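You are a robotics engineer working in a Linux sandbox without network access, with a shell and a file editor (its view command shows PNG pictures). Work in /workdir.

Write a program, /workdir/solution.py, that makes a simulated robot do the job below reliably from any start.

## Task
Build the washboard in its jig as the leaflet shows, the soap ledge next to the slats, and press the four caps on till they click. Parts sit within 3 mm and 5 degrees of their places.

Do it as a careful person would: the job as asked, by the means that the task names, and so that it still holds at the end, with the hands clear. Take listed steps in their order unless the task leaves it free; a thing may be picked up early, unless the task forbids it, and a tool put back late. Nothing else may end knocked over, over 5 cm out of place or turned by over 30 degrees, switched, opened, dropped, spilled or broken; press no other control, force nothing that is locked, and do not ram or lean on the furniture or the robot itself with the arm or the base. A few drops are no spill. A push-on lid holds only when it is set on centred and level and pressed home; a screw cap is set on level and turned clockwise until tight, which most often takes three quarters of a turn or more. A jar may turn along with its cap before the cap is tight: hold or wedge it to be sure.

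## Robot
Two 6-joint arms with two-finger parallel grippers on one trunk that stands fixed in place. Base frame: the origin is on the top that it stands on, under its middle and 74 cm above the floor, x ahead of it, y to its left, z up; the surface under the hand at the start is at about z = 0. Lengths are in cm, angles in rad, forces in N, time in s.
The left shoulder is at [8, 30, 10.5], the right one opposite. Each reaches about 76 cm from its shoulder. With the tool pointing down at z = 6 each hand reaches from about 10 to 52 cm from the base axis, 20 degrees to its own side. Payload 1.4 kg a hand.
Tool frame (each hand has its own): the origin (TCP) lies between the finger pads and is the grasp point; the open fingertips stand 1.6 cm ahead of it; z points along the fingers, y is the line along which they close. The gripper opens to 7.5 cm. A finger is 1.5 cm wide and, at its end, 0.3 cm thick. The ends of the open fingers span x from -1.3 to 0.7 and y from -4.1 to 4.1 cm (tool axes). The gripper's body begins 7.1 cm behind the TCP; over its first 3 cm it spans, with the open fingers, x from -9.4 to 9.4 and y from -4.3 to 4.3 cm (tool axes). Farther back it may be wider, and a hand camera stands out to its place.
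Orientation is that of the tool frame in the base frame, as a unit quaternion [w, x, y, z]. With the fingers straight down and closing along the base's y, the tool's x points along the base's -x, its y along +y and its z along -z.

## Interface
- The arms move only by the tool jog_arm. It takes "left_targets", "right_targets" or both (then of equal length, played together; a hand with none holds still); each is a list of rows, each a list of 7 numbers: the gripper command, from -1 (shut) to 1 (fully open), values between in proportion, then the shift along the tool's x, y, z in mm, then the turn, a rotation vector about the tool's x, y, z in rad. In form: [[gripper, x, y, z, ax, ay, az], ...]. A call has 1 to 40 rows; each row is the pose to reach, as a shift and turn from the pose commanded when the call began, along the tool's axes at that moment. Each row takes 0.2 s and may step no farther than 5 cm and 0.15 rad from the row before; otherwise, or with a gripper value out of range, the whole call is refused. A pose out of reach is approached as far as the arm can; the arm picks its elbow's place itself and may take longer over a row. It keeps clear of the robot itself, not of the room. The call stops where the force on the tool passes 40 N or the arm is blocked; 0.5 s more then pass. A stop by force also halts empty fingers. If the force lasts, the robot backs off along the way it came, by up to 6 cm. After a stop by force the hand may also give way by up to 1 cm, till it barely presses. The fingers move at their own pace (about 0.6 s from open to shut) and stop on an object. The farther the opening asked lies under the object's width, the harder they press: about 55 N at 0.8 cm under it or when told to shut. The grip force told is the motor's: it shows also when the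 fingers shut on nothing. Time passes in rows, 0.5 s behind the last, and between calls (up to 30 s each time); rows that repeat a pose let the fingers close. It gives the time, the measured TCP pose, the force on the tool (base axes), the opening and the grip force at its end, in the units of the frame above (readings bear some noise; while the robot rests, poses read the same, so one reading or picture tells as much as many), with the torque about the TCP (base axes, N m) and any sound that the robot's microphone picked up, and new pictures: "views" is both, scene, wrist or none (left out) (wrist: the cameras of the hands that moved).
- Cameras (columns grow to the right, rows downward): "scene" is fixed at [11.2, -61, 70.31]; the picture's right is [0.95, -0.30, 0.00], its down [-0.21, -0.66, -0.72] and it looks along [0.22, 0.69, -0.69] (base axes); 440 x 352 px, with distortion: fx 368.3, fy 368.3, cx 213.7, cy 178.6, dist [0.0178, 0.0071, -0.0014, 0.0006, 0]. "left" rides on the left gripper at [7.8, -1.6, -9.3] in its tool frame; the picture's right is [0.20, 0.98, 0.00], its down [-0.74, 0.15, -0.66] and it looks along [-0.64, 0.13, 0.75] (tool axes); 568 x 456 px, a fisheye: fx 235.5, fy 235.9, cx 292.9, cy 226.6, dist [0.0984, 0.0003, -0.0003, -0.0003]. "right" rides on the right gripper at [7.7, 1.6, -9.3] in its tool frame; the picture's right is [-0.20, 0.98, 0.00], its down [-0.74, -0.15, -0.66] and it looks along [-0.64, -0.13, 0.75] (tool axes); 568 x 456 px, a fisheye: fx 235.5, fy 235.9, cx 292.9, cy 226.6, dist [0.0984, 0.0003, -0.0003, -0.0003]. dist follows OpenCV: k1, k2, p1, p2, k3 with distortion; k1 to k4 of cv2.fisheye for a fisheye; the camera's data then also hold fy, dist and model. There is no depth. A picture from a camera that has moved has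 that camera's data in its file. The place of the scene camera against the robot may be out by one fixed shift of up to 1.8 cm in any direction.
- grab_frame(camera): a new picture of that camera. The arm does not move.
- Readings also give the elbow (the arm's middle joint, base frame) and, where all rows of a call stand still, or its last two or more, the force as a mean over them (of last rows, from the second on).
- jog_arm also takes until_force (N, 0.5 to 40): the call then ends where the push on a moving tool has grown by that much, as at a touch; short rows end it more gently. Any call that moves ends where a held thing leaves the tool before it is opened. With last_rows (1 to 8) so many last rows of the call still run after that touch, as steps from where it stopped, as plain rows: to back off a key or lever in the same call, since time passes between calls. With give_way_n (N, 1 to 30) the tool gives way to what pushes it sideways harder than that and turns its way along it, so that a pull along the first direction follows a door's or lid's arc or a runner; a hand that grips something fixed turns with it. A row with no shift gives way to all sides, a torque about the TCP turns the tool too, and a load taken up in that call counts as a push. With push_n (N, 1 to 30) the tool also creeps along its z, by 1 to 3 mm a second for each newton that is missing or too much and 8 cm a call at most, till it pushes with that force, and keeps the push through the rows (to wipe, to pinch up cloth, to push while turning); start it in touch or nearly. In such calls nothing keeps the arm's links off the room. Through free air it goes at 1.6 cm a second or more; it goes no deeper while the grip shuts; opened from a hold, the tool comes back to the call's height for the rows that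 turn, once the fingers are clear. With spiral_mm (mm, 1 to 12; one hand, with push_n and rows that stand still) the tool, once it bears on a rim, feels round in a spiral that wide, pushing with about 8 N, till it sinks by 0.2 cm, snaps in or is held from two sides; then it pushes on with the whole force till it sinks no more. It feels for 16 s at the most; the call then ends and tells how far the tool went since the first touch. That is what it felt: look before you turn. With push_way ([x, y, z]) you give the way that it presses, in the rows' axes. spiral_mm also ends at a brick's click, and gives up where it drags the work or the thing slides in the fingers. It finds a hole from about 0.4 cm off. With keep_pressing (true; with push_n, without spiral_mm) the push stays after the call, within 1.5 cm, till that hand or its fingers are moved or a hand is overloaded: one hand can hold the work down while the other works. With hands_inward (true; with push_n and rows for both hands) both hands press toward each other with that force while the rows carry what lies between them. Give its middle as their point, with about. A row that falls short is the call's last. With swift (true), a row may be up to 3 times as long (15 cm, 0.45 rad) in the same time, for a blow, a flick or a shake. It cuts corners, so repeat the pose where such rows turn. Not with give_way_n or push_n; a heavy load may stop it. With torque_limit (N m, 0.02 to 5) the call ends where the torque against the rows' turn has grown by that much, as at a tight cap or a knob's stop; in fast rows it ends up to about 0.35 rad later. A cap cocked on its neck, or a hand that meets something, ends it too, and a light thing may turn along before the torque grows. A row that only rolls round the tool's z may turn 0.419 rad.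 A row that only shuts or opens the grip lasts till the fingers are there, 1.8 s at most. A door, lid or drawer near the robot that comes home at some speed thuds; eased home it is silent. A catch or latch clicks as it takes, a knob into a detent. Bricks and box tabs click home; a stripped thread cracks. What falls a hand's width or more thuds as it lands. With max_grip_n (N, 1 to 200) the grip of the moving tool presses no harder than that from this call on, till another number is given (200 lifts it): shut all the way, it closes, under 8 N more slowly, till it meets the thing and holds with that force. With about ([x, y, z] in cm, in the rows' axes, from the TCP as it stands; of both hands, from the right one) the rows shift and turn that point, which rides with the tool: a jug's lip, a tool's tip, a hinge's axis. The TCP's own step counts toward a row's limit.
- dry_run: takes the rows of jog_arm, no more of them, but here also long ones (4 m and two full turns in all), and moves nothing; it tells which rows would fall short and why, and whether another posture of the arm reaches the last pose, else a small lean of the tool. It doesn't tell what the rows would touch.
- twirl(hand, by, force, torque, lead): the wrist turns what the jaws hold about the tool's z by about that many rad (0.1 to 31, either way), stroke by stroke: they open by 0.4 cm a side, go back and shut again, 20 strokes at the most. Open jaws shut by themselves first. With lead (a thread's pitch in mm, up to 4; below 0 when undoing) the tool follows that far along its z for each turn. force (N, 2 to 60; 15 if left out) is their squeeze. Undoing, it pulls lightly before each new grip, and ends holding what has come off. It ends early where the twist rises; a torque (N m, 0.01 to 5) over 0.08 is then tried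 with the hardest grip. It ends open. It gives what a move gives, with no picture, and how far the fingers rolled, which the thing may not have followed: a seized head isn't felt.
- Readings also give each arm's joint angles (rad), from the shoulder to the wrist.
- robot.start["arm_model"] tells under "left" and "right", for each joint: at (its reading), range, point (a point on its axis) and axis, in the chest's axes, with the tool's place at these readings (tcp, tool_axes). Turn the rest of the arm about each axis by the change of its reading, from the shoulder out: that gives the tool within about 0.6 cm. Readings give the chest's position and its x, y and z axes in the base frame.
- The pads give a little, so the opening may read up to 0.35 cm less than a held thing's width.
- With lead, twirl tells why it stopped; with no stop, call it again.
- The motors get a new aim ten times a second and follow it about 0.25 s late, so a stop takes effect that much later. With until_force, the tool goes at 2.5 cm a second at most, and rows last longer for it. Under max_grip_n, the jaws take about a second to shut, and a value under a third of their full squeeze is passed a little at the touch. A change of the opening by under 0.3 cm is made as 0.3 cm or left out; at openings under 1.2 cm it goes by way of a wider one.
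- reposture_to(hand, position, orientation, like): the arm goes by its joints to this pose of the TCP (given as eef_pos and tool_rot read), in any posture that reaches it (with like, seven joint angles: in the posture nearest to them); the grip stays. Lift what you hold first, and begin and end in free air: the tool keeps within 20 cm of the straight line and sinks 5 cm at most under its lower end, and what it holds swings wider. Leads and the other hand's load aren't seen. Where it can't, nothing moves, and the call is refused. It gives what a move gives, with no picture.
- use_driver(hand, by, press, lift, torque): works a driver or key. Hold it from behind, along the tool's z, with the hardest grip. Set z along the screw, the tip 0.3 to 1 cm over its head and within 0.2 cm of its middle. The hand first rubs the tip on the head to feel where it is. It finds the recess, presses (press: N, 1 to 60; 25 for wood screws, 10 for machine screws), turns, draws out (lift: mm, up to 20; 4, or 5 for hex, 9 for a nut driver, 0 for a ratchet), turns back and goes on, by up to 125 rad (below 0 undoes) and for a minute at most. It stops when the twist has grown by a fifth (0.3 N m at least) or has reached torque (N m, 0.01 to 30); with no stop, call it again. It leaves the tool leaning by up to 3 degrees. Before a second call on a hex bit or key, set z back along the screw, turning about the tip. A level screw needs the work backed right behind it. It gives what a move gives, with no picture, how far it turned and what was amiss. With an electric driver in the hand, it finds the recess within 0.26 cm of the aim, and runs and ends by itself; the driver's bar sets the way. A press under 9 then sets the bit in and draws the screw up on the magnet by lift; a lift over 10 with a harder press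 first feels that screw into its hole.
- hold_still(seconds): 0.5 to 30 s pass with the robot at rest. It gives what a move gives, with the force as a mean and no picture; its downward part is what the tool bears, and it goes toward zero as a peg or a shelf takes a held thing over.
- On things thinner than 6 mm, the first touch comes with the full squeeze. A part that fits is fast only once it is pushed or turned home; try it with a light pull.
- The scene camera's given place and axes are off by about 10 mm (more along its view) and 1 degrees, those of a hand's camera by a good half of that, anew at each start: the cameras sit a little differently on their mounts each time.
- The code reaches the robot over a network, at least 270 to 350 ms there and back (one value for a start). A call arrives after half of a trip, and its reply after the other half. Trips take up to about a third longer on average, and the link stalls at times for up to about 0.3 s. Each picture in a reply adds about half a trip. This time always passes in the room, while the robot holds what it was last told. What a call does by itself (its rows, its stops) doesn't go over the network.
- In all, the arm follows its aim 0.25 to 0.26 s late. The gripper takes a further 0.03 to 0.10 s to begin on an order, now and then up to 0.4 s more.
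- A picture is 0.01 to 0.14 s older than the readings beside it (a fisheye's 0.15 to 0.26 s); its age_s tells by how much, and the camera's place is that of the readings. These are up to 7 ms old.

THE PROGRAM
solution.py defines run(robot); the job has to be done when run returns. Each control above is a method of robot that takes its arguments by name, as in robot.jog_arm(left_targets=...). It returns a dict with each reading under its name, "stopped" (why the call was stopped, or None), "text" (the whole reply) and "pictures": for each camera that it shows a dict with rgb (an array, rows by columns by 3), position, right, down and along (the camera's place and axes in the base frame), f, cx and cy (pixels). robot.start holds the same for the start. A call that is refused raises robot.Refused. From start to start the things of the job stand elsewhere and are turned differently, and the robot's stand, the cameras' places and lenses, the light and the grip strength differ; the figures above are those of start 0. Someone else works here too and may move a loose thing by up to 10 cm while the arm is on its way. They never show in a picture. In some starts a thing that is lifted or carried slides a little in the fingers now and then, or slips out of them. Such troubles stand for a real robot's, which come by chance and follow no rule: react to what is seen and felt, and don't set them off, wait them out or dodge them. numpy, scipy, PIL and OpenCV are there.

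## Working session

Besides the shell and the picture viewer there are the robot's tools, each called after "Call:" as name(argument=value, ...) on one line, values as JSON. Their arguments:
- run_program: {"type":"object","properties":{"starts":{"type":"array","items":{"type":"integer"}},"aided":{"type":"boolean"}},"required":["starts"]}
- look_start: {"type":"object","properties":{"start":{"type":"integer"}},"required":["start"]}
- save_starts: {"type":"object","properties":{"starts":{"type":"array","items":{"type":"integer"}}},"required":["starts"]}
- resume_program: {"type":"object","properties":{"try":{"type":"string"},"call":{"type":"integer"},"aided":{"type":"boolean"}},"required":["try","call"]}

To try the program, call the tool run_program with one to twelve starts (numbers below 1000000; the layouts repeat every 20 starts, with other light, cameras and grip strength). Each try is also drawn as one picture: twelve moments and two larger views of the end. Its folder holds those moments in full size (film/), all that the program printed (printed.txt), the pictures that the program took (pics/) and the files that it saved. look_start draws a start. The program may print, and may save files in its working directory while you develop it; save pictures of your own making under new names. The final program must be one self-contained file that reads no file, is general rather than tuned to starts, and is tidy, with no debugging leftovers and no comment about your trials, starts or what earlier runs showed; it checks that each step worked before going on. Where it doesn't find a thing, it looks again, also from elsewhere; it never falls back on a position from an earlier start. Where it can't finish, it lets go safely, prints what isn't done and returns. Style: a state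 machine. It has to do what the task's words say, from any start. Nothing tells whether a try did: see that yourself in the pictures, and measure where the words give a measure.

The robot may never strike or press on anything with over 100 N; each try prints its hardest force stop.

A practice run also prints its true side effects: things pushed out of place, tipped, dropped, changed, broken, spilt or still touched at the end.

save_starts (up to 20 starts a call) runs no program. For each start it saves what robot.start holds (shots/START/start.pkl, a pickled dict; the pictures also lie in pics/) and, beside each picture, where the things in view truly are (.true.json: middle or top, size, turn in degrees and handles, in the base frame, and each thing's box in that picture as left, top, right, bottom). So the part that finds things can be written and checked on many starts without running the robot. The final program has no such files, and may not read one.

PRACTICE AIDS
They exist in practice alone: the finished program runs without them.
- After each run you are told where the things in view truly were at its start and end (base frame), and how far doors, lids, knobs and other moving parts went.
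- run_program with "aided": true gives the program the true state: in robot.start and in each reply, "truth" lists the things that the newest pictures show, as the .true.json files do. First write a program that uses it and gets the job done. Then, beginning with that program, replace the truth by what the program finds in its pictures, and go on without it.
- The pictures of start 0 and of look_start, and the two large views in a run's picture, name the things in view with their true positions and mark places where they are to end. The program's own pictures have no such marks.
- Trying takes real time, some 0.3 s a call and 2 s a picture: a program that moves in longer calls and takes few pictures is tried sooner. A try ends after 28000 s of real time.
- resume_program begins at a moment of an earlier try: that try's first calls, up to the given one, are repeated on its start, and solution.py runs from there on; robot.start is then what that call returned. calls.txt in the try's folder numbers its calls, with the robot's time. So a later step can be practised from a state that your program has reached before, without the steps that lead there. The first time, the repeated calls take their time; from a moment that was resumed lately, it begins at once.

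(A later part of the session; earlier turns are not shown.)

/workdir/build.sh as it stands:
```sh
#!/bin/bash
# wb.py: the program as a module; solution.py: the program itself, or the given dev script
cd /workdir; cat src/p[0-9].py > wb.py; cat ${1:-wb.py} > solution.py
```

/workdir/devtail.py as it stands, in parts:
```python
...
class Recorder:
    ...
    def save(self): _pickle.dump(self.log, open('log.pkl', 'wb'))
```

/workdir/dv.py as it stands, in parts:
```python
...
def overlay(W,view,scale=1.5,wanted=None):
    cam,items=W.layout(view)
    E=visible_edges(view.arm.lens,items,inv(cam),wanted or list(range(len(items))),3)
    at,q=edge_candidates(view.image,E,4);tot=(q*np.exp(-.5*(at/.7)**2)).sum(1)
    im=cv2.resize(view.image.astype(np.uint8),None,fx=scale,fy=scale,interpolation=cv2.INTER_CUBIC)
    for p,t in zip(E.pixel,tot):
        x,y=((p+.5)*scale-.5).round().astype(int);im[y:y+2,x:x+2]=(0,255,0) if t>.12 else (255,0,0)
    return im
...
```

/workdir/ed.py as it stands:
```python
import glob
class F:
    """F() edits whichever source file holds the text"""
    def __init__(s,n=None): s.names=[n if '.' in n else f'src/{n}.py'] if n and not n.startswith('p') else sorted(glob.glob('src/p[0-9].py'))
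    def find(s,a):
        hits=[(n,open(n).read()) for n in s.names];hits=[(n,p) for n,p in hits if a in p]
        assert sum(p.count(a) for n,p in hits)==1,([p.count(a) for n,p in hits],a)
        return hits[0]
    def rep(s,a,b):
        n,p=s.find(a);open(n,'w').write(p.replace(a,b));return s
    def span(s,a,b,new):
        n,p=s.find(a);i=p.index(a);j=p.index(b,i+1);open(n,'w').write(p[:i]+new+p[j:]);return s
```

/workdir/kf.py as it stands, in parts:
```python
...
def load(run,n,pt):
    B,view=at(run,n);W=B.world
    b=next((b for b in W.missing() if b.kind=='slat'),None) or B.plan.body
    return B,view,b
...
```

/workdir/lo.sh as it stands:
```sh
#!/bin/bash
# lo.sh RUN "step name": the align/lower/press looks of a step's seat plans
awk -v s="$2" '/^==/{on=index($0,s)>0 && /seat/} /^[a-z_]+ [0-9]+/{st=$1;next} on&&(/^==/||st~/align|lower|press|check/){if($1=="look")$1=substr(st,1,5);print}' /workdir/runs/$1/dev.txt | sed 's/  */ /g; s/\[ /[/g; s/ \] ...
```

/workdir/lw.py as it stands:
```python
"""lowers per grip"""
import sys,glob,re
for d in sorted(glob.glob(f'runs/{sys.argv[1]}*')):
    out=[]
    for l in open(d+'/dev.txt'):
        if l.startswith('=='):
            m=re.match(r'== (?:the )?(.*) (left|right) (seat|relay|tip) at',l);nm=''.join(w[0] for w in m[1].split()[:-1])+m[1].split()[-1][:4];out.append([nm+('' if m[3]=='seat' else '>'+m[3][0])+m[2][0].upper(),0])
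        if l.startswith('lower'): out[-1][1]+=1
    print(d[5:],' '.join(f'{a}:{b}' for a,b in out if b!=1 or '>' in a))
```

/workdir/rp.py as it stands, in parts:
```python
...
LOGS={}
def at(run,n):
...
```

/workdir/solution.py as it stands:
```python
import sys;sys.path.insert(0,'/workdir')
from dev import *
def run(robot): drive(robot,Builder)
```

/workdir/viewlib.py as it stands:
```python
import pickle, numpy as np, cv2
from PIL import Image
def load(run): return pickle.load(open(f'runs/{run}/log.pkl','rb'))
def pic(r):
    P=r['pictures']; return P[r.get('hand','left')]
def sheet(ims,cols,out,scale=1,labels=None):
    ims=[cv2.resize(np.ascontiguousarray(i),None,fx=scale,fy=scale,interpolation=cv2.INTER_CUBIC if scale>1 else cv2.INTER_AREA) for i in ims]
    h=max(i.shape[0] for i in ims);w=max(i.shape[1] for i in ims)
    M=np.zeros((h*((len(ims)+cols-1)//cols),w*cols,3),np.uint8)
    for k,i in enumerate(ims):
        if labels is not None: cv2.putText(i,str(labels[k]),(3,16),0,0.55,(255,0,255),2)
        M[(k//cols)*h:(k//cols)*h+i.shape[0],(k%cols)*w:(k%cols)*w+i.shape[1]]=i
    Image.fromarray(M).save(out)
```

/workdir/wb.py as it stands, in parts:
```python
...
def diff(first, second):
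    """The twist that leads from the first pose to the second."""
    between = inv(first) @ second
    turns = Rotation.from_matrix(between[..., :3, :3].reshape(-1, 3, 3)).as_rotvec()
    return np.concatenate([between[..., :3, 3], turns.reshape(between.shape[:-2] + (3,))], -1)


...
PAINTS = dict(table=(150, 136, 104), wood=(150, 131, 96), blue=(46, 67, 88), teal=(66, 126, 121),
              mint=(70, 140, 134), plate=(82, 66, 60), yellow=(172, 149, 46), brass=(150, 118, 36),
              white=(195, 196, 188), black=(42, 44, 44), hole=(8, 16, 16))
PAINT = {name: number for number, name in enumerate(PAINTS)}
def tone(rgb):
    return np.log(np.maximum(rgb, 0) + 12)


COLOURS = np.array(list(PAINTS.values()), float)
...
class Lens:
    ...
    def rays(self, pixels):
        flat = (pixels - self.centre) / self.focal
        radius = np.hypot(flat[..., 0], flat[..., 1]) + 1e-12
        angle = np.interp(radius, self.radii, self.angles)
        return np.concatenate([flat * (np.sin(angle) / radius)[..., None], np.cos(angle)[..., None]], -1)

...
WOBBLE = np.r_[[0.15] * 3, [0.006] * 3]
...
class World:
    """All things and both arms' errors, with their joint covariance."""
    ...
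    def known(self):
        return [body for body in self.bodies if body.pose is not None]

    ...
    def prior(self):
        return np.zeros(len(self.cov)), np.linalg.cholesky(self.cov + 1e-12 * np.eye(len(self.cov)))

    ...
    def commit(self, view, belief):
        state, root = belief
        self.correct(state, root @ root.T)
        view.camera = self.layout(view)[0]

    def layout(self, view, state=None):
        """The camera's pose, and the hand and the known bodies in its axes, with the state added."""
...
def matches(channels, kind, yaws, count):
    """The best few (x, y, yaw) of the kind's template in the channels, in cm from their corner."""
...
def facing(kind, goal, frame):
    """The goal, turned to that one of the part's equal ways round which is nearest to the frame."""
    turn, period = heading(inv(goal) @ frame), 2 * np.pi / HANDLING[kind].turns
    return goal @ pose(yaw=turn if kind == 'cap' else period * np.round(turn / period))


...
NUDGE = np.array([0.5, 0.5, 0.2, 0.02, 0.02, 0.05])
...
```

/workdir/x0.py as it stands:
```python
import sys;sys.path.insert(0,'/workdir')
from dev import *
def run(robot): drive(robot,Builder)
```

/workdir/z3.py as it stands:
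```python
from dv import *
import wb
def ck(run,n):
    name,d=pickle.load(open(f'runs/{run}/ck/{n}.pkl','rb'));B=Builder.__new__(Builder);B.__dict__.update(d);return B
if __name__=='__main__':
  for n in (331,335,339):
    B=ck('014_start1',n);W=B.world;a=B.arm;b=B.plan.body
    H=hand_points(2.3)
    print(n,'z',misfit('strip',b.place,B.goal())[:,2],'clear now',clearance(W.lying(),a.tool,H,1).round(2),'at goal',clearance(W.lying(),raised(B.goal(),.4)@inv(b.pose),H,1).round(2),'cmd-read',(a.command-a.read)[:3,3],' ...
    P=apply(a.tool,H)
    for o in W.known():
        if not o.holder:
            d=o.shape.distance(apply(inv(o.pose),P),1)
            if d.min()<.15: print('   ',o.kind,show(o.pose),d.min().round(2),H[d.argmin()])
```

```bash
cd /workdir; cat > q4.py <<'E'
from rp import *
run,n=sys.argv[1],int(sys.argv[2])
_f=World.fit
def fit(W,view,belief,group):
    r=_f(W,view,belief,group)
    if len(group)>1:
        c0=W.layout(view,belief[0])[0];c1=W.layout(view,r.belief[0])[0]
        print('fit',len(group),'n%d s%.2f merit %.0f'%(r.match.size,r.match.support,r.match.merit),'cam',(diff(c0,c1)*[1,1,1,57,57,57]).round(2),[('%s %.2f'%(b.kind[:6],m.support)) for b,m in zip(group,r.matches) if m.size>100])
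    return r
World.fit=fit
B,view=at(run,n);W=B.world
arm=view.arm
print('eye',(diff(arm.stated_eye,arm.eye)*[1,1,1,57,57,57]).round(2),'errs',(arm.errors/ARM_ERRORS).round(1))
still=[b for b in W.known() if not b.holder]
for k in (1,3):
    m,root=W.prior();ax=np.eye(len(m))
    print('free camera',k);W.fit(view,(m,np.c_[root,ax[:,arm.error_slot[-6:]]*4*k*WOBBLE]),still)
    print('free all',k);r=W.fit(view,(m,np.c_[root,ax[:,arm.error_slot[-6:]]*4*k*WOBBLE,*[ax[:,b.slot]*NUDGE*(1,1,.05,.01,.01,.3) for b in still]]),still)
    print([(b.kind[:6],(r.belief[0][b.slot]*[1,1,1,57,57,57]).round(1)[[0,1,5]].tolist()) for b in still[:3]])
print('jig only')
m,root=W.prior();r=W.fit(view,(m,np.c_[root,ax[:,W.jig.slot]*NUDGE]),[W.jig]);print(r.match,(r.belief[0][W.jig.slot]*[1,1,1,57,57,57]).round(2))
r=W.fit(view,(m,root),[W.jig]);print(r.match,(r.belief[0][W.jig.slot]*[1,1,1,57,57,57]).round(2))
print({k:v for k,v in LOGS[run][n][2]['pictures'][arm.name].items() if k in('f','fy','cx','cy','dist','age_s')})
E
for n in 28 37 41; do python q4.py 038_start79 $n; done
```

```text
fit 17 n1869 s0.66 merit 203 cam [ 0.22 -0.23 -0.23  0.31 -0.14  0.04] ['jig 0.55', 'stile  0.53', 'strip 0.79', 'strip 0.80', 'stile 0.69', 'stile 0.73']
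fit 17 n1868 s0.66 merit 197 cam [ 0.23 -0.25 -0.26  0.32 -0.13  0.04] ['jig 0.54', 'stile  0.53', 'strip 0.79', 'strip 0.80', 'stile 0.69', 'stile 0.73']
eye [ 0.13 -0.17 -0.75 -0.04 -0.05 -0.06] errs [-0.1 -0.4 -0.3 -1.4 -2.7  0.1 -0.3  0.5 -1.  -0.2 -0.5  0.1  0.1  0.4 -0.2 -0.5 -0.1 -0.2 -0.2 -0.  -0.1 -0.3  0.8  0.3  0.1  0.2  0.2  0. ]
free camera 1
fit 17 n1926 s0.66 merit 219 cam [ 0.02  0.02  0.    0.05 -0.01  0.  ] ['jig 0.56', 'stile  0.53', 'strip 0.79', 'strip 0.80', 'stile 0.71', 'stile 0.73']
free all 1
fit 17 n1906 s0.67 merit 222 cam [-0.15 -0.14  0.09 -0.25  0.06  0.13] ['jig 0.57', 'stile  0.53', 'strip 0.79', 'strip 0.79', 'stile 0.70', 'stile 0.73']
[('jig', [0.0, 0.1, -0.0]), ('stile ', [-0.1, -0.1, 0.0]), ('slat b', [-0.1, 0.3, 0.1])]
free camera 3
fit 17 n1924 s0.66 merit 218 cam [ 0.02  0.02  0.    0.05 -0.01  0.  ] ['jig 0.55', 'stile  0.53', 'strip 0.79', 'strip 0.80', 'stile 0.71', 'stile 0.73']
free all 3
fit 17 n1892 s0.66 merit 216 cam [-0.15 -0.12  0.06 -0.25  0.09  0.13] ['jig 0.56', 'stile  0.52', 'strip 0.79', 'strip 0.80', 'stile 0.71', 'stile 0.73']
[('jig', [0.0, 0.1, 0.1]), ('stile ', [0.0, -0.1, 0.1]), ('slat b', [-0.1, 0.3, 0.1])]
jig only
namespace(size=np.float64(399.1173578705402), support=np.float64(0.6006372263642338), evidence=np.float64(80.0777996775671), merit=np.float64(20.210195996986045)) [-0.2   0.27  0.2   0.79  0.35 -0.26]
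namespace(size=np.float64(408.52331660612674), support=np.float64(0.5514386238900945), evidence=np.float64(61.866208894400664), merit=np.float64(0.5877114034816285)) [ 0.   -0.01 -0.   -0.   -0.    0.01]
{'f': 235.5, 'cx': 292.9, 'cy': 226.6, 'fy': 235.9, 'dist': array([ 0.1,  0. , -0. , -0. ]), 'age_s': 0.202}
fit 16 n1945 s0.65 merit 186 cam [ 0.03 -0.45  0.23  0.08  0.2   0.57] ['jig 0.60', 'stile  0.81', 'slat b 0.64', 'slat 0.69', 'slat 0.65', 'slat 0.70', 'slat 0.61']
fit 16 n1949 s0.64 merit 184 cam [ 0.03 -0.45  0.23  0.08  0.21  0.56] ['jig 0.61', 'stile  0.81', 'slat b 0.64', 'slat 0.69', 'slat 0.63', 'slat 0.70', 'slat 0.61']
eye [ 0.13 -0.18 -0.75 -0.05 -0.04 -0.06] errs [-0.1 -0.4 -0.4 -1.6 -2.8  0.1 -0.4  0.7 -0.9 -0.3 -0.8  0.  -1.   0.5 -0.2 -0.4  0.  -0.1 -0.3  0.  -0.1 -0.3  0.4 -0.   0.2 -0.   0.1  0.2]
free camera 1
fit 16 n1948 s0.65 merit 198 cam [-0.    0.    0.   -0.    0.02 -0.03] ['jig 0.60', 'stile  0.82', 'slat b 0.65', 'slat 0.68', 'slat 0.65', 'slat 0.69', 'slat 0.62']
free all 1
fit 16 n1956 s0.65 merit 199 cam [-0.04 -0.04 -0.03 -0.06  0.07 -0.04] ['jig 0.59', 'stile  0.82', 'slat b 0.64', 'slat 0.68', 'slat 0.65', 'slat 0.69', 'slat 0.63']
[('jig', [-0.1, 0.0, 0.2]), ('stile ', [0.0, 0.0, 0.1]), ('slat b', [-0.0, -0.0, -0.0])]
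free camera 3
fit 16 n1950 s0.65 merit 199 cam [-0.    0.    0.   -0.    0.02 -0.03] ['jig 0.60', 'stile  0.82', 'slat b 0.65', 'slat 0.68', 'slat 0.65', 'slat 0.69', 'slat 0.62']
free all 3
fit 16 n1958 s0.66 merit 206 cam [-0.04 -0.03 -0.03 -0.05  0.07 -0.04] ['jig 0.61', 'stile  0.82', 'slat b 0.65', 'slat 0.68', 'slat 0.65', 'slat 0.69', 'slat 0.62']
[('jig', [-0.1, 0.0, 0.2]), ('stile ', [0.0, 0.0, 0.1]), ('slat b', [-0.0, -0.0, 0.0])]
jig only
namespace(size=np.float64(648.1776190330066), support=np.float64(0.5968067141562678), evidence=np.float64(127.56570739211605), merit=np.float64(30.339064537165047)) [-0.09  0.12 -0.04 -0.27  0.34  0.58]
namespace(size=np.float64(650.5121617021434), support=np.float64(0.6044603825322569), evidence=np.float64(133.00396542410994), merit=np.float64(35.42714116878839)) [-0.   -0.   -0.   -0.01  0.    0.02]
{'f': 235.5, 'cx': 292.9, 'cy': 226.6, 'fy': 235.9, 'dist': array([ 0.1,  0. , -0. , -0. ]), 'age_s': 0.228}
fit 16 n1923 s0.64 merit 179 cam [ 0.01 -0.01 -0.01  0.01  0.    0.02] ['jig 0.57', 'stile  0.81', 'slat b 0.65', 'slat 0.65', 'slat 0.67', 'slat 0.73', 'slat 0.62']
fit 16 n1924 s0.64 merit 181 cam [ 0.   -0.01 -0.    0.   -0.    0.03] ['jig 0.57', 'stile  0.81', 'slat b 0.64', 'slat 0.65', 'slat 0.67', 'slat 0.73', 'slat 0.62']
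eye [ 0.12 -0.17 -0.75 -0.04 -0.04 -0.06] errs [-0.  -0.4 -0.4 -1.6 -2.8  0.1 -0.4  0.7 -0.9 -0.3 -0.7  0.  -1.   0.5 -0.2 -0.5  0.  -0.1 -0.3  0.  -0.1 -0.3  0.4 -0.1  0.3 -0.1  0.1  0.2]
free camera 1
fit 16 n1917 s0.64 merit 175 cam [-0.   -0.01 -0.01 -0.02  0.01 -0.01] ['jig 0.56', 'stile  0.81', 'slat b 0.65', 'slat 0.66', 'slat 0.67', 'slat 0.73', 'slat 0.62']
free all 1
fit 16 n1919 s0.65 merit 190 cam [-0.02 -0.04 -0.04 -0.1   0.03 -0.02] ['jig 0.59', 'stile  0.81', 'slat b 0.64', 'slat 0.66', 'slat 0.67', 'slat 0.73', 'slat 0.62']
[('jig', [-0.1, 0.0, 0.2]), ('stile ', [0.0, 0.0, 0.2]), ('slat b', [-0.0, -0.0, 0.0])]
free camera 3
fit 16 n1917 s0.64 merit 174 cam [-0.   -0.01 -0.01 -0.02  0.01 -0.01] ['jig 0.56', 'stile  0.81', 'slat b 0.64', 'slat 0.66', 'slat 0.67', 'slat 0.73', 'slat 0.62']
free all 3
fit 16 n1926 s0.65 merit 186 cam [-0.02 -0.05 -0.04 -0.1   0.03 -0.03] ['jig 0.58', 'stile  0.81', 'slat b 0.64', 'slat 0.66', 'slat 0.68', 'slat 0.73', 'slat 0.62']
[('jig', [-0.1, 0.0, 0.2]), ('stile ', [0.0, 0.0, 0.2]), ('slat b', [-0.0, -0.0, 0.0])]
jig only
namespace(size=np.float64(634.2368883773909), support=np.float64(0.5802598043298655), evidence=np.float64(114.32741739827155), merit=np.float64(19.191884141662904)) [-0.05  0.09 -0.02 -0.31  0.33  0.49]
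namespace(size=np.float64(630.5114959166581), support=np.float64(0.5663046496226148), evidence=np.float64(104.85699341201682), merit=np.float64(10.28026902451809)) [-0.    0.   -0.   -0.    0.    0.02]
{'f': 235.5, 'cx': 292.9, 'cy': 226.6, 'fy': 235.9, 'dist': array([ 0.1,  0. , -0. , -0. ]), 'age_s': 0.202}
```

```bash
cd /workdir; python - <<'E'
import pickle,glob
for f in sorted(glob.glob('shots/*/start.pkl'))[:8]:
    s=pickle.load(open(f,'rb'))
    print(f,[(s['pictures'][h]['f'],s['pictures'][h]['fy'],s['pictures'][h]['cx'],s['pictures'][h]['cy'],list(s['pictures'][h]['dist'])[0]) for h in('left','right')])
E
cat > q5.py <<'E'
from rp import *
from scipy.optimize import least_squares
run=sys.argv[1]
for n in map(int,sys.argv[2:]):
    B,view=at(run,n);W=B.world;arm=view.arm
    still=[b for b in W.known() if not b.holder]
    f0=arm.lens.focal.copy();c0=arm.lens.centre.copy()
    out=[]
    for sc in (.97,.98,.99,1,1.01,1.02,1.03):
        arm.lens.focal=f0*sc
        m,root=W.prior();ax=np.eye(len(m))
        r=W.fit(view,(m,np.c_[root,ax[:,arm.error_slot[-6:]]*4*WOBBLE,*[ax[:,b.slot]*NUDGE*(.4,.4,.05,.01,.01,.1) for b in still]]),still)
        out.append('%.2f:%.3f'%(sc,r.match.support))
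    print(run,n,arm.name,*out)
E
python q5.py 038_start79 19 28 32 41 88 99
```

```text
shots/0/start.pkl [(235.5, 235.9, 292.9, 226.6, np.float64(0.0984)), (235.5, 235.9, 292.9, 226.6, np.float64(0.0984))]
shots/1/start.pkl [(235.5, 235.9, 292.9, 226.6, np.float64(0.0984)), (235.5, 235.9, 292.9, 226.6, np.float64(0.0984))]
shots/10/start.pkl [(235.5, 235.9, 292.9, 226.6, np.float64(0.0984)), (235.5, 235.9, 292.9, 226.6, np.float64(0.0984))]
shots/11/start.pkl [(235.5, 235.9, 292.9, 226.6, np.float64(0.0984)), (235.5, 235.9, 292.9, 226.6, np.float64(0.0984))]
shots/12/start.pkl [(235.5, 235.9, 292.9, 226.6, np.float64(0.0984)), (235.5, 235.9, 292.9, 226.6, np.float64(0.0984))]
shots/13/start.pkl [(235.5, 235.9, 292.9, 226.6, np.float64(0.0984)), (235.5, 235.9, 292.9, 226.6, np.float64(0.0984))]
shots/14/start.pkl [(235.5, 235.9, 292.9, 226.6, np.float64(0.0984)), (235.5, 235.9, 292.9, 226.6, np.float64(0.0984))]
shots/15/start.pkl [(235.5, 235.9, 292.9, 226.6, np.float64(0.0984)), (235.5, 235.9, 292.9, 226.6, np.float64(0.0984))]
038_start79 19 left 0.97:0.681 0.98:0.684 0.99:0.690 1.00:0.686 1.01:0.686 1.02:0.687 1.03:0.686
038_start79 28 left 0.97:0.655 0.98:0.660 0.99:0.656 1.00:0.661 1.01:0.661 1.02:0.658 1.03:0.647
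038_start79 32 left 0.97:0.601 0.98:0.619 0.99:0.628 1.00:0.637 1.01:0.632 1.02:0.619 1.03:0.606
038_start79 41 left 0.97:0.610 0.98:0.631 0.99:0.639 1.00:0.648 1.01:0.651 1.02:0.639 1.03:0.629
038_start79 88 right 0.97:0.672 0.98:0.702 0.99:0.711 1.00:0.718 1.01:0.714 1.02:0.699 1.03:0.638
038_start79 99 right 0.97:0.711 0.98:0.727 0.99:0.743 1.00:0.733 1.01:0.728 1.02:0.715 1.03:0.663
```

```bash
cd /workdir; cat > q6.py <<'E'
from rp import *
from dv import overlay
from PIL import Image
run,n=sys.argv[1],int(sys.argv[2])
B,view=at(run,n);W=B.world;arm=view.arm
still=[b for b in W.known() if not b.holder]
rng=np.random.default_rng(0);res=[]
for k in range(24):
    m,root=W.prior();ax=np.eye(len(m))
    m[arm.error_slot[-6:]]=rng.normal(size=6)*(.4,.4,.4,.012,.012,.012)*(k>0)
    r=W.fit(view,(m,np.c_[root,ax[:,arm.error_slot[-6:]]*2*WOBBLE,*[ax[:,b.slot]*NUDGE*(.4,.4,.05,.01,.01,.1) for b in still]]),still)
    res.append(r)
c0=W.layout(view)[0]
for r in sorted(res,key=lambda r:-r.match.merit)[:8]:
    c1=W.layout(view,r.belief[0])[0]
    print('s%.3f merit %.0f jig %.2f'%(r.match.support,r.match.merit,r.matches[0].support),(c1-c0)[:3,3].round(2),(diff(c0,c1)[3:]*57).round(2),(r.belief[0][W.jig.slot]*[1,1,1,57,57,57]).round(2))
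r=max(res,key=lambda r:r.match.merit);a=overlay(W,view,3);W.commit(view,r.belief);b=overlay(W,view,3)
raw=np.array(Image.fromarray(LOGS[run][n][2]['pictures'][arm.name]['rgb']).resize((568*3,456*3),Image.BICUBIC))
raw=np.uint8(255*(raw/255.)**.6)
Image.fromarray(np.vstack([x[0:430,500:1700] for x in (raw,a,b)])).save('v/a.png')
E
python q6.py 038_start79 49
```

```text
s0.639 merit 162 jig 0.56 [-0.   -0.01 -0.  ] [-0.01 -0.01  0.01] [-0.   -0.01 -0.   -0.    0.01 -0.02]
s0.639 merit 161 jig 0.56 [ 0.03 -0.01 -0.  ] [-0.01  0.01  0.  ] [ 0.03 -0.01 -0.   -0.    0.01  0.01]
s0.639 merit 161 jig 0.56 [ 0.01 -0.03 -0.01] [-0.02  0.02  0.  ] [ 0.   -0.02 -0.   -0.    0.01  0.03]
s0.638 merit 161 jig 0.56 [ 0.02  0.   -0.  ] [-0.01  0.   -0.  ] [ 0.02  0.   -0.   -0.    0.01  0.01]
s0.639 merit 160 jig 0.56 [ 0.02 -0.04 -0.  ] [-0.01  0.03 -0.  ] [ 0.01 -0.03 -0.   -0.    0.01  0.02]
s0.638 merit 160 jig 0.56 [ 0.01 -0.    0.  ] [-0. -0.  0.] [ 0.01 -0.   -0.   -0.    0.01 -0.01]
s0.638 merit 159 jig 0.56 [-0.01 -0.02 -0.01] [-0.03  0.01  0.  ] [-0.01 -0.02 -0.   -0.    0.01  0.01]
s0.638 merit 159 jig 0.56 [ 0.04  0.03 -0.  ] [ 0.   -0.02  0.01] [ 0.04  0.02 -0.   -0.    0.01 -0.04]
```

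View /workdir/v/a.png

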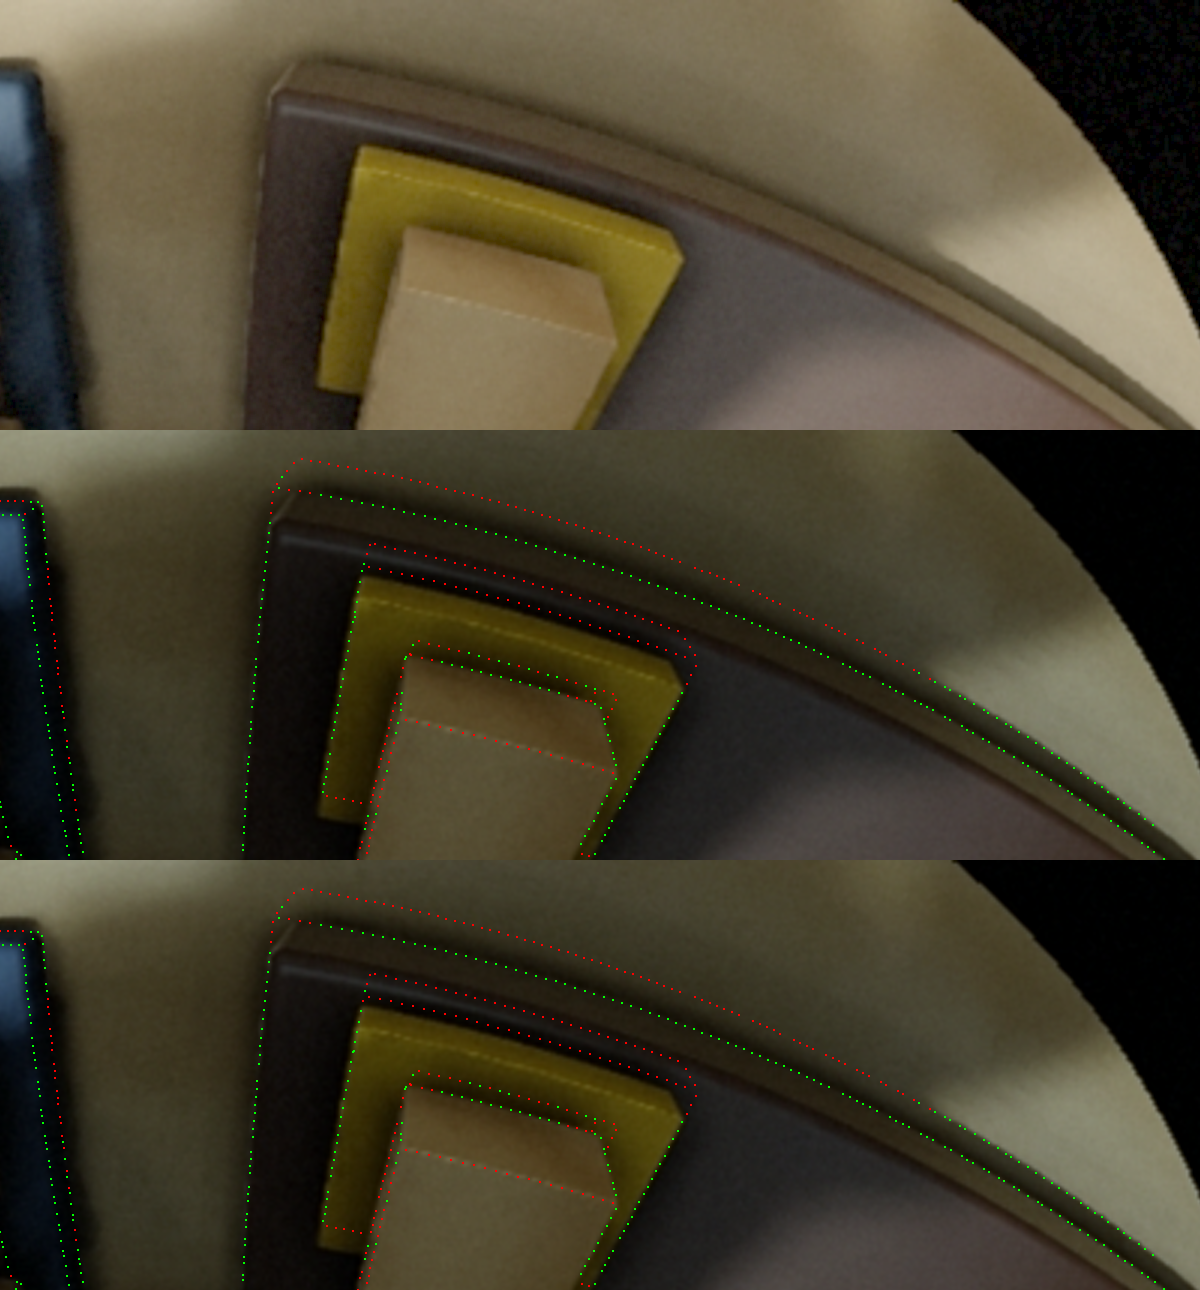

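```bash
cd /workdir; cp -r src src_v5; python - <<'E'
from ed import F
f=F()
f.rep("""    tones = tone(COLOURS[paint[:2]] * light[..., None])
""","""    mirror = GLOSS * (np.abs(upward) < 0.5) * (1 - np.abs((facing[:2] * rays[:2]).sum(2))) ** 2.5
    tones = tone(np.hypot(COLOURS[paint[:2]] * light[..., None], COLOURS[PAINT['table']] * mirror[..., None]))
""")
f.rep("CLUTTER = 0.12\n","CLUTTER = 0.12\nGLOSS = 1.0\n")
E
./build.sh x0.py; cat > q7.py <<'E'
from rp import *
import re,collections
runs=sys.argv[1].split(',');vals=[float(v) for v in sys.argv[2].split(',')];name=sys.argv[3]
tot={v:collections.defaultdict(lambda:np.zeros(2)) for v in vals}
for run in runs:
    ns=[int(m) for m in re.findall(r'look (\d+)',open(f'runs/{run}/dev.txt').read())]
    for n in ns[6:100:9]:
        B,view=at(run,n);W=B.world;arm=view.arm
        still=[b for b in W.known() if not b.holder]
        for v in vals:
            setattr(wb,name,v)
            m,root=W.prior();ax=np.eye(len(m))
            r=W.fit(view,(m,np.c_[root,ax[:,arm.error_slot[-6:]]*WOBBLE]),still)
            for b,t in zip(still,r.matches): tot[v][b.kind]+=(t.size*t.support,t.size)
    LOGS.clear()
for v in vals: print(v,*['%s %.3f/%d'%(k[:7],a/b,b/100) for k,(a,b) in sorted(tot[v].items())])
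E
export OMP_NUM_THREADS=1 OPENBLAS_NUM_THREADS=1; (python q7.py 038_start79,038_start57,034_start52,034_start43 0,0.6,1,1.4 GLOSS > o1.txt &  python q7.py 034_start46,034_start55,034_start64,034_start84 0,0.6,1,1.4 GLOSS > o2.txt; wait); cat o1.txt o2.txt
```

```text
0.0 cap 0.800/3 jig 0.673/116 name bo 0.667/40 slat 0.694/142 slat bo 0.686/40 stile 0.680/180 stile b 0.764/53 strip 0.731/57
0.6 cap 0.801/3 jig 0.706/113 name bo 0.671/40 slat 0.694/142 slat bo 0.718/40 stile 0.686/170 stile b 0.777/53 strip 0.718/59
1.0 cap 0.796/3 jig 0.705/113 name bo 0.672/38 slat 0.691/139 slat bo 0.713/39 stile 0.669/174 stile b 0.774/53 strip 0.701/59
1.4 cap 0.791/3 jig 0.699/112 name bo 0.667/36 slat 0.681/133 slat bo 0.704/38 stile 0.654/170 stile b 0.769/52 strip 0.682/59
0.0 cap 0.812/5 jig 0.690/112 name bo 0.694/31 slat 0.676/148 slat bo 0.720/45 stile 0.688/150 stile b 0.753/50 strip 0.739/48
0.6 cap 0.812/5 jig 0.723/108 name bo 0.695/31 slat 0.675/148 slat bo 0.728/45 stile 0.690/144 stile b 0.759/50 strip 0.716/50
1.0 cap 0.810/5 jig 0.720/109 name bo 0.692/30 slat 0.666/146 slat bo 0.701/45 stile 0.673/147 stile b 0.752/50 strip 0.692/50
1.4 cap 0.807/5 jig 0.711/107 name bo 0.687/29 slat 0.658/139 slat bo 0.690/43 stile 0.659/143 stile b 0.740/49 strip 0.670/50
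```

```bash
cd /workdir; python - <<'E'
from ed import F
f=F()
f.rep("""    mirror = GLOSS * (np.abs(upward) < 0.5) * (1 - np.abs((facing[:2] * rays[:2]).sum(2))) ** 2.5
""","""    mirror = GLOSS[paint[:2]] * (np.abs(upward) < 0.5) * (1 - np.abs((facing[:2] * rays[:2]).sum(2))) ** 2.5
""")
f.rep("CLUTTER = 0.12\nGLOSS = 1.0\n","CLUTTER = 0.12\n")
f.rep("TONES = tone(COLOURS)\n","TONES = tone(COLOURS)\nGLOSS = np.array([0.8 * (name in ('plate', 'blue')) for name in PAINTS])\n")
f.rep('''    """Samples of the wanted items' edges that the picture should show, with the change of tone across each."""
''','''    """Samples of the wanted items' edges that the picture should show, with the change of tone across each.

    A glossy side that is seen at a grazing angle mirrors the table.
    """
''')
E
./build.sh x0.py; export OMP_NUM_THREADS=1 OPENBLAS_NUM_THREADS=1; python q6.py 038_start79 49 | head -3; python q4.py 038_start79 37 | head -2;  python q4.py 038_start79 28 | head -2
```

```text
s0.684 merit 234 jig 0.65 [ 0.01 -0.03 -0.04] [-0.13 -0.02  0.04] [ 0.12  0.   -0.01 -0.01  0.01  0.16]
s0.685 merit 233 jig 0.65 [ 0.01 -0.02 -0.04] [-0.12 -0.04  0.04] [ 0.13 -0.01 -0.01 -0.    0.01  0.1 ]
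s0.684 merit 233 jig 0.65 [ 0.02 -0.04 -0.04] [-0.13 -0.01  0.03] [ 0.13 -0.01 -0.   -0.01  0.01  0.16]
fit 16 n1863 s0.70 merit 272 cam [ 0.01 -0.46  0.2   0.1   0.29  0.5 ] ['jig 0.72', 'stile  0.83', 'slat b 0.71', 'slat 0.69', 'slat 0.63', 'slat 0.70', 'slat 0.61']
fit 16 n1862 s0.70 merit 271 cam [ 0.03 -0.47  0.17  0.09  0.27  0.5 ] ['jig 0.71', 'stile  0.83', 'slat b 0.69', 'slat 0.70', 'slat 0.65', 'slat 0.69', 'slat 0.62']
fit 17 n1836 s0.70 merit 274 cam [ 0.14 -0.38 -0.17  0.05 -0.14  0.07] ['jig 0.63', 'stile  0.66', 'strip 0.79', 'strip 0.80', 'stile 0.68', 'stile 0.73']
fit 17 n1831 s0.70 merit 270 cam [ 0.14 -0.42 -0.2   0.   -0.1   0.05] ['jig 0.64', 'stile  0.66', 'strip 0.78', 'strip 0.79', 'stile 0.68', 'stile 0.73']
```

View /workdir/v/a.png

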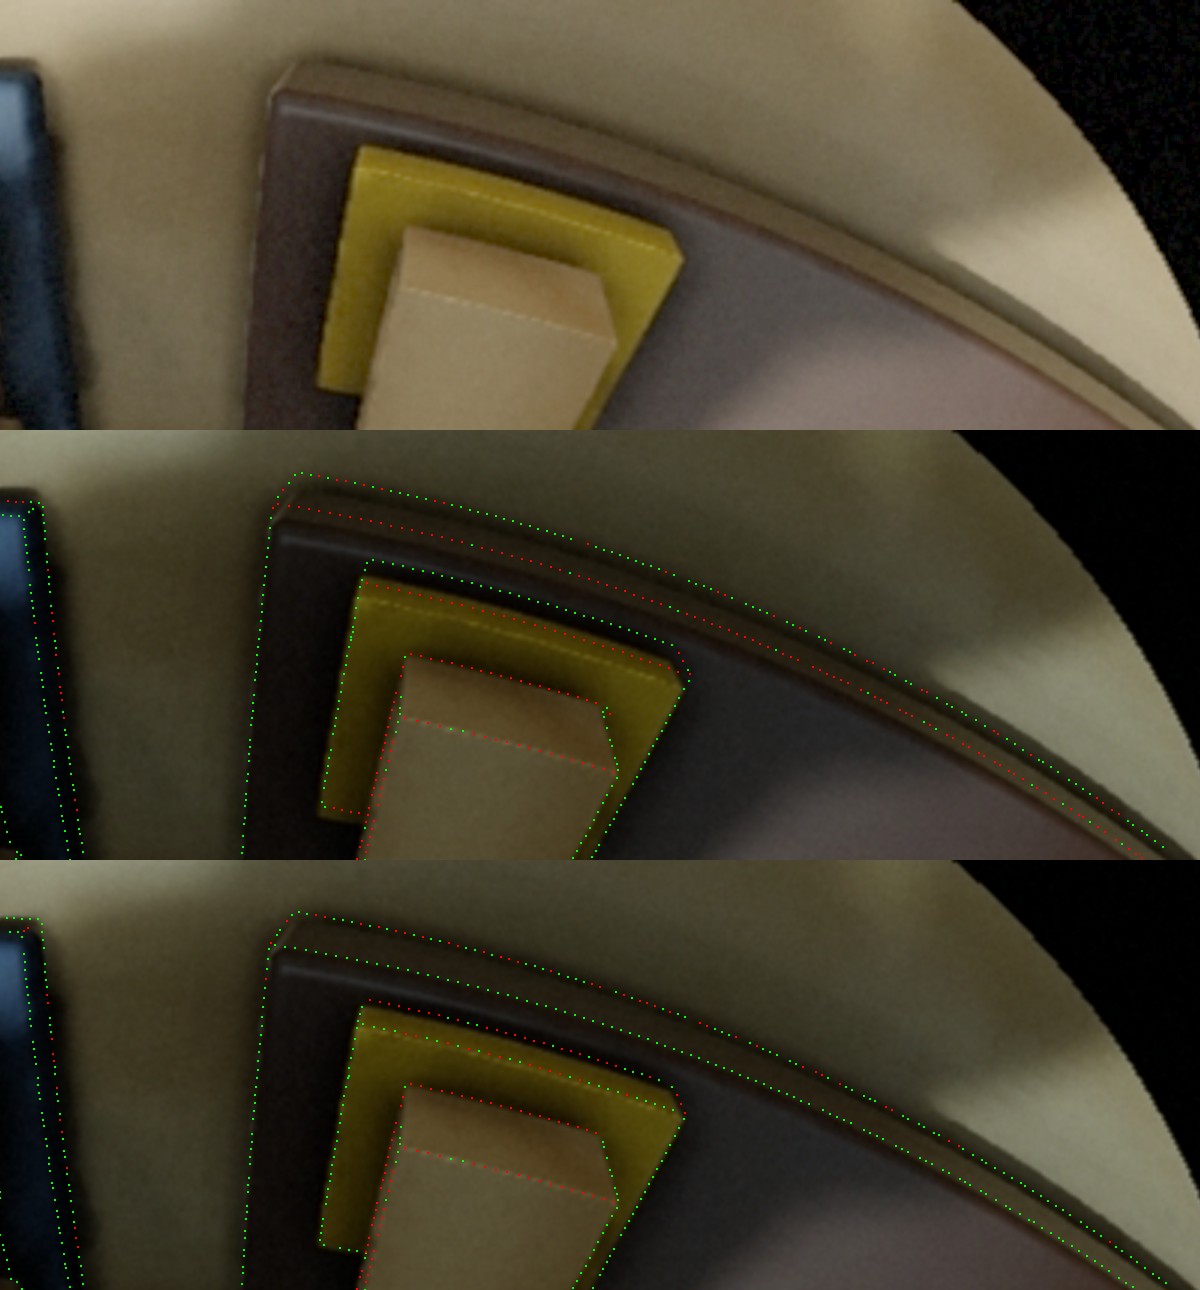

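```bash
cd /workdir; ./lo.sh 034_start52 "name board" | cut -c1-135 | head -50; python lw.py 034; python lw.py 038
```

```text
== the name board right seat at [50.4 -19.7 1.6 .1 -.3 -89.7] cost 1.5 grip [2.1 -2. 2.7 -0. -24. 180.] t 220.6
align 86 r name board n266 s.63 off [.08 -.01 1.22 -.19 -.34 -.17] G [.02 -.01 .14 -.04 .39 -.42] j308 s.57
lower 89 r name board n276 s.61 off [-.09 .38 .8 1.44 .05 .66] G [.07 -.03 .22 .13 -.2 -.24] j300 s.56
align 91 r name board n271 s.59 off [.06 .1 .89 -.15 -.22 -.28] G [.07 -.03 .22 .13 -.2 -.24] j313 s.59
lower 94 r name board n275 s.59 off [-.18 .36 .76 1.4 .46 .32] G [.07 -.03 .22 .13 -.2 -.24] j300 s.57
align 96 r name board n266 s.60 off [.04 .11 .86 -.2 -.16 -.26] G [.07 -.03 .22 .13 -.2 -.24] j313 s.58
align 98 r name board n271 s.63 off [.03 -.03 1.2 .05 .62 .02] G [.03 -.03 .24 .33 .64 -.26] j311 s.57
lower 101 r name board n276 s.62 off [-.27 .44 .8 1.54 .57 .2] G [.03 -.03 .24 .33 .64 -.26] j296 s.56
align 103 r name board n272 s.63 off [.11 .18 1.12 .21 -.21 -.04] G [.03 -.03 .24 .33 .64 -.26] j305 s.56
align 105 r name board n276 s.63 off [.05 .13 1.33 -.07 -.13 -.18] G [.03 -.03 .24 .33 .64 -.26] j298 s.56
lower 108 r name board n272 s.60 off [-.19 .38 .79 1.47 .6 .35] G [.03 -.03 .24 .33 .64 -.26] j299 s.58
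align 110 r name board n272 s.63 off [-.03 .18 1.4 .33 -.18 .13] G [.06 -.05 .27 .4 .4 -.16] j291 s.56
align 112 r name board n268 s.61 off [.07 .1 1.19 .07 -.25 .11] G [.06 -.05 .27 .4 .4 -.16] j309 s.56
lower 115 r name board n271 s.60 off [-.21 .34 .81 1.69 .64 .37] G [.06 -.05 .27 .4 .4 -.16] j295 s.57
align 117 r name board n272 s.61 off [.15 .18 1.15 .03 -.23 .14] G [.06 -.05 .27 .4 .4 -.16] j305 s.56
align 119 r name board n270 s.60 off [.1 .14 .97 .11 -.14 .04] G [.06 -.05 .27 .4 .4 -.16] j314 s.57
lower 122 r name board n271 s.60 off [-.22 .49 .81 1.41 .52 .2] G [.06 -.05 .27 .4 .4 -.16] j292 s.57
 TROUBLE the name board, lower: the part does not go in
align 128 r name board n252 s.59 off [.22 .29 .49 .21 -.3 -.04] G [.09 -.07 .27 .35 -.06 .04] j170 s.74
align 130 r name board n273 s.63 off [.2 .11 .24 .09 -.07 -.21] G [.17 -.06 -.25 .27 -.15 .01] j171 s.76
lower 132 r name board n274 s.62 off [-.3 .2 .12 .33 .64 .08] G [.17 -.06 -.25 .27 -.15 .01] j166 s.75
check 136 r name board n297 s.63 off [-.29 .15 .08 1.21 -.14 .08] j225 s.66
== the name board left seat at [18.2 9.3 .6 1.2 -.1 -89.1] cost 1.6 grip [-1.8 -2. 2.7 0. -16. -0.] t 439.2
align 151 l name board n302 s.59 off [.09 -.01 1.07 -.05 .17 .03] G [-0. -.06 -.08 -.08 .26 -.39] j357 s.53
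lower 154 l name board n274 s.63 off [.01 -.08 .01 .25 -.53 -.34] G [-0. -.06 -.08 -.08 .26 -.39] j414 s.48
 WEAK j414 s.48
check 158 l name board n266 s.66 off [-.06 -.1 -.05 1.03 .19 -.19] j346 s.57
034_start43 flcap>rR:1
034_start46 lstriL:2 flcapR:2 nlcapR:3
034_start47 s3R:2 rstri>rL:1 rstriR:3 flcapR:2
034_start48 flcap>rR:1
034_start49 lstilL:2 nboarR:2 rstri>rL:1 lstriL:2 flcap>rR:1 flcapL:0
034_start50 lstil>rR:1
034_start52 nboarR:7 flcap>rR:1
034_start55 s4R:3 s5R:2 rstriL:2 flcap>rR:1
034_start57 lstriL:2 flcap>rR:1 flcapL:2 nrcap>tR:1 nrcap>tR:1 nrcap>tR:1 nrcap>tR:1
034_start58 rstilL:4 lstilL:3 s1R:2 rstri>rL:1 nrcap>rR:1
034_start64 rstilR:0 s4R:0 flcapR:2
034_start84 s1R:0 s1R:2 flcapR:2
038_start57 flcap>rR:1 flcapL:2 nrcap>tR:1 nrcap>tR:1
038_start59 lstilL:0 lstil>tL:1 s4R:0 flcap>rR:1 nrcap>tR:1
038_start61 rstri>rL:1 flcapR:2 nrcap>tR:1
038_start77 flcap>rR:1 flcapL:2 nrcap>tR:1 nrcap>tR:1
038_start79 rstilL:7 nboarR:2 flcap>rR:1 nlcapR:2 nrcap>tR:1
038_start97 flcap>rR:1 nrcap>tR:1 nrcap>tR:1
```

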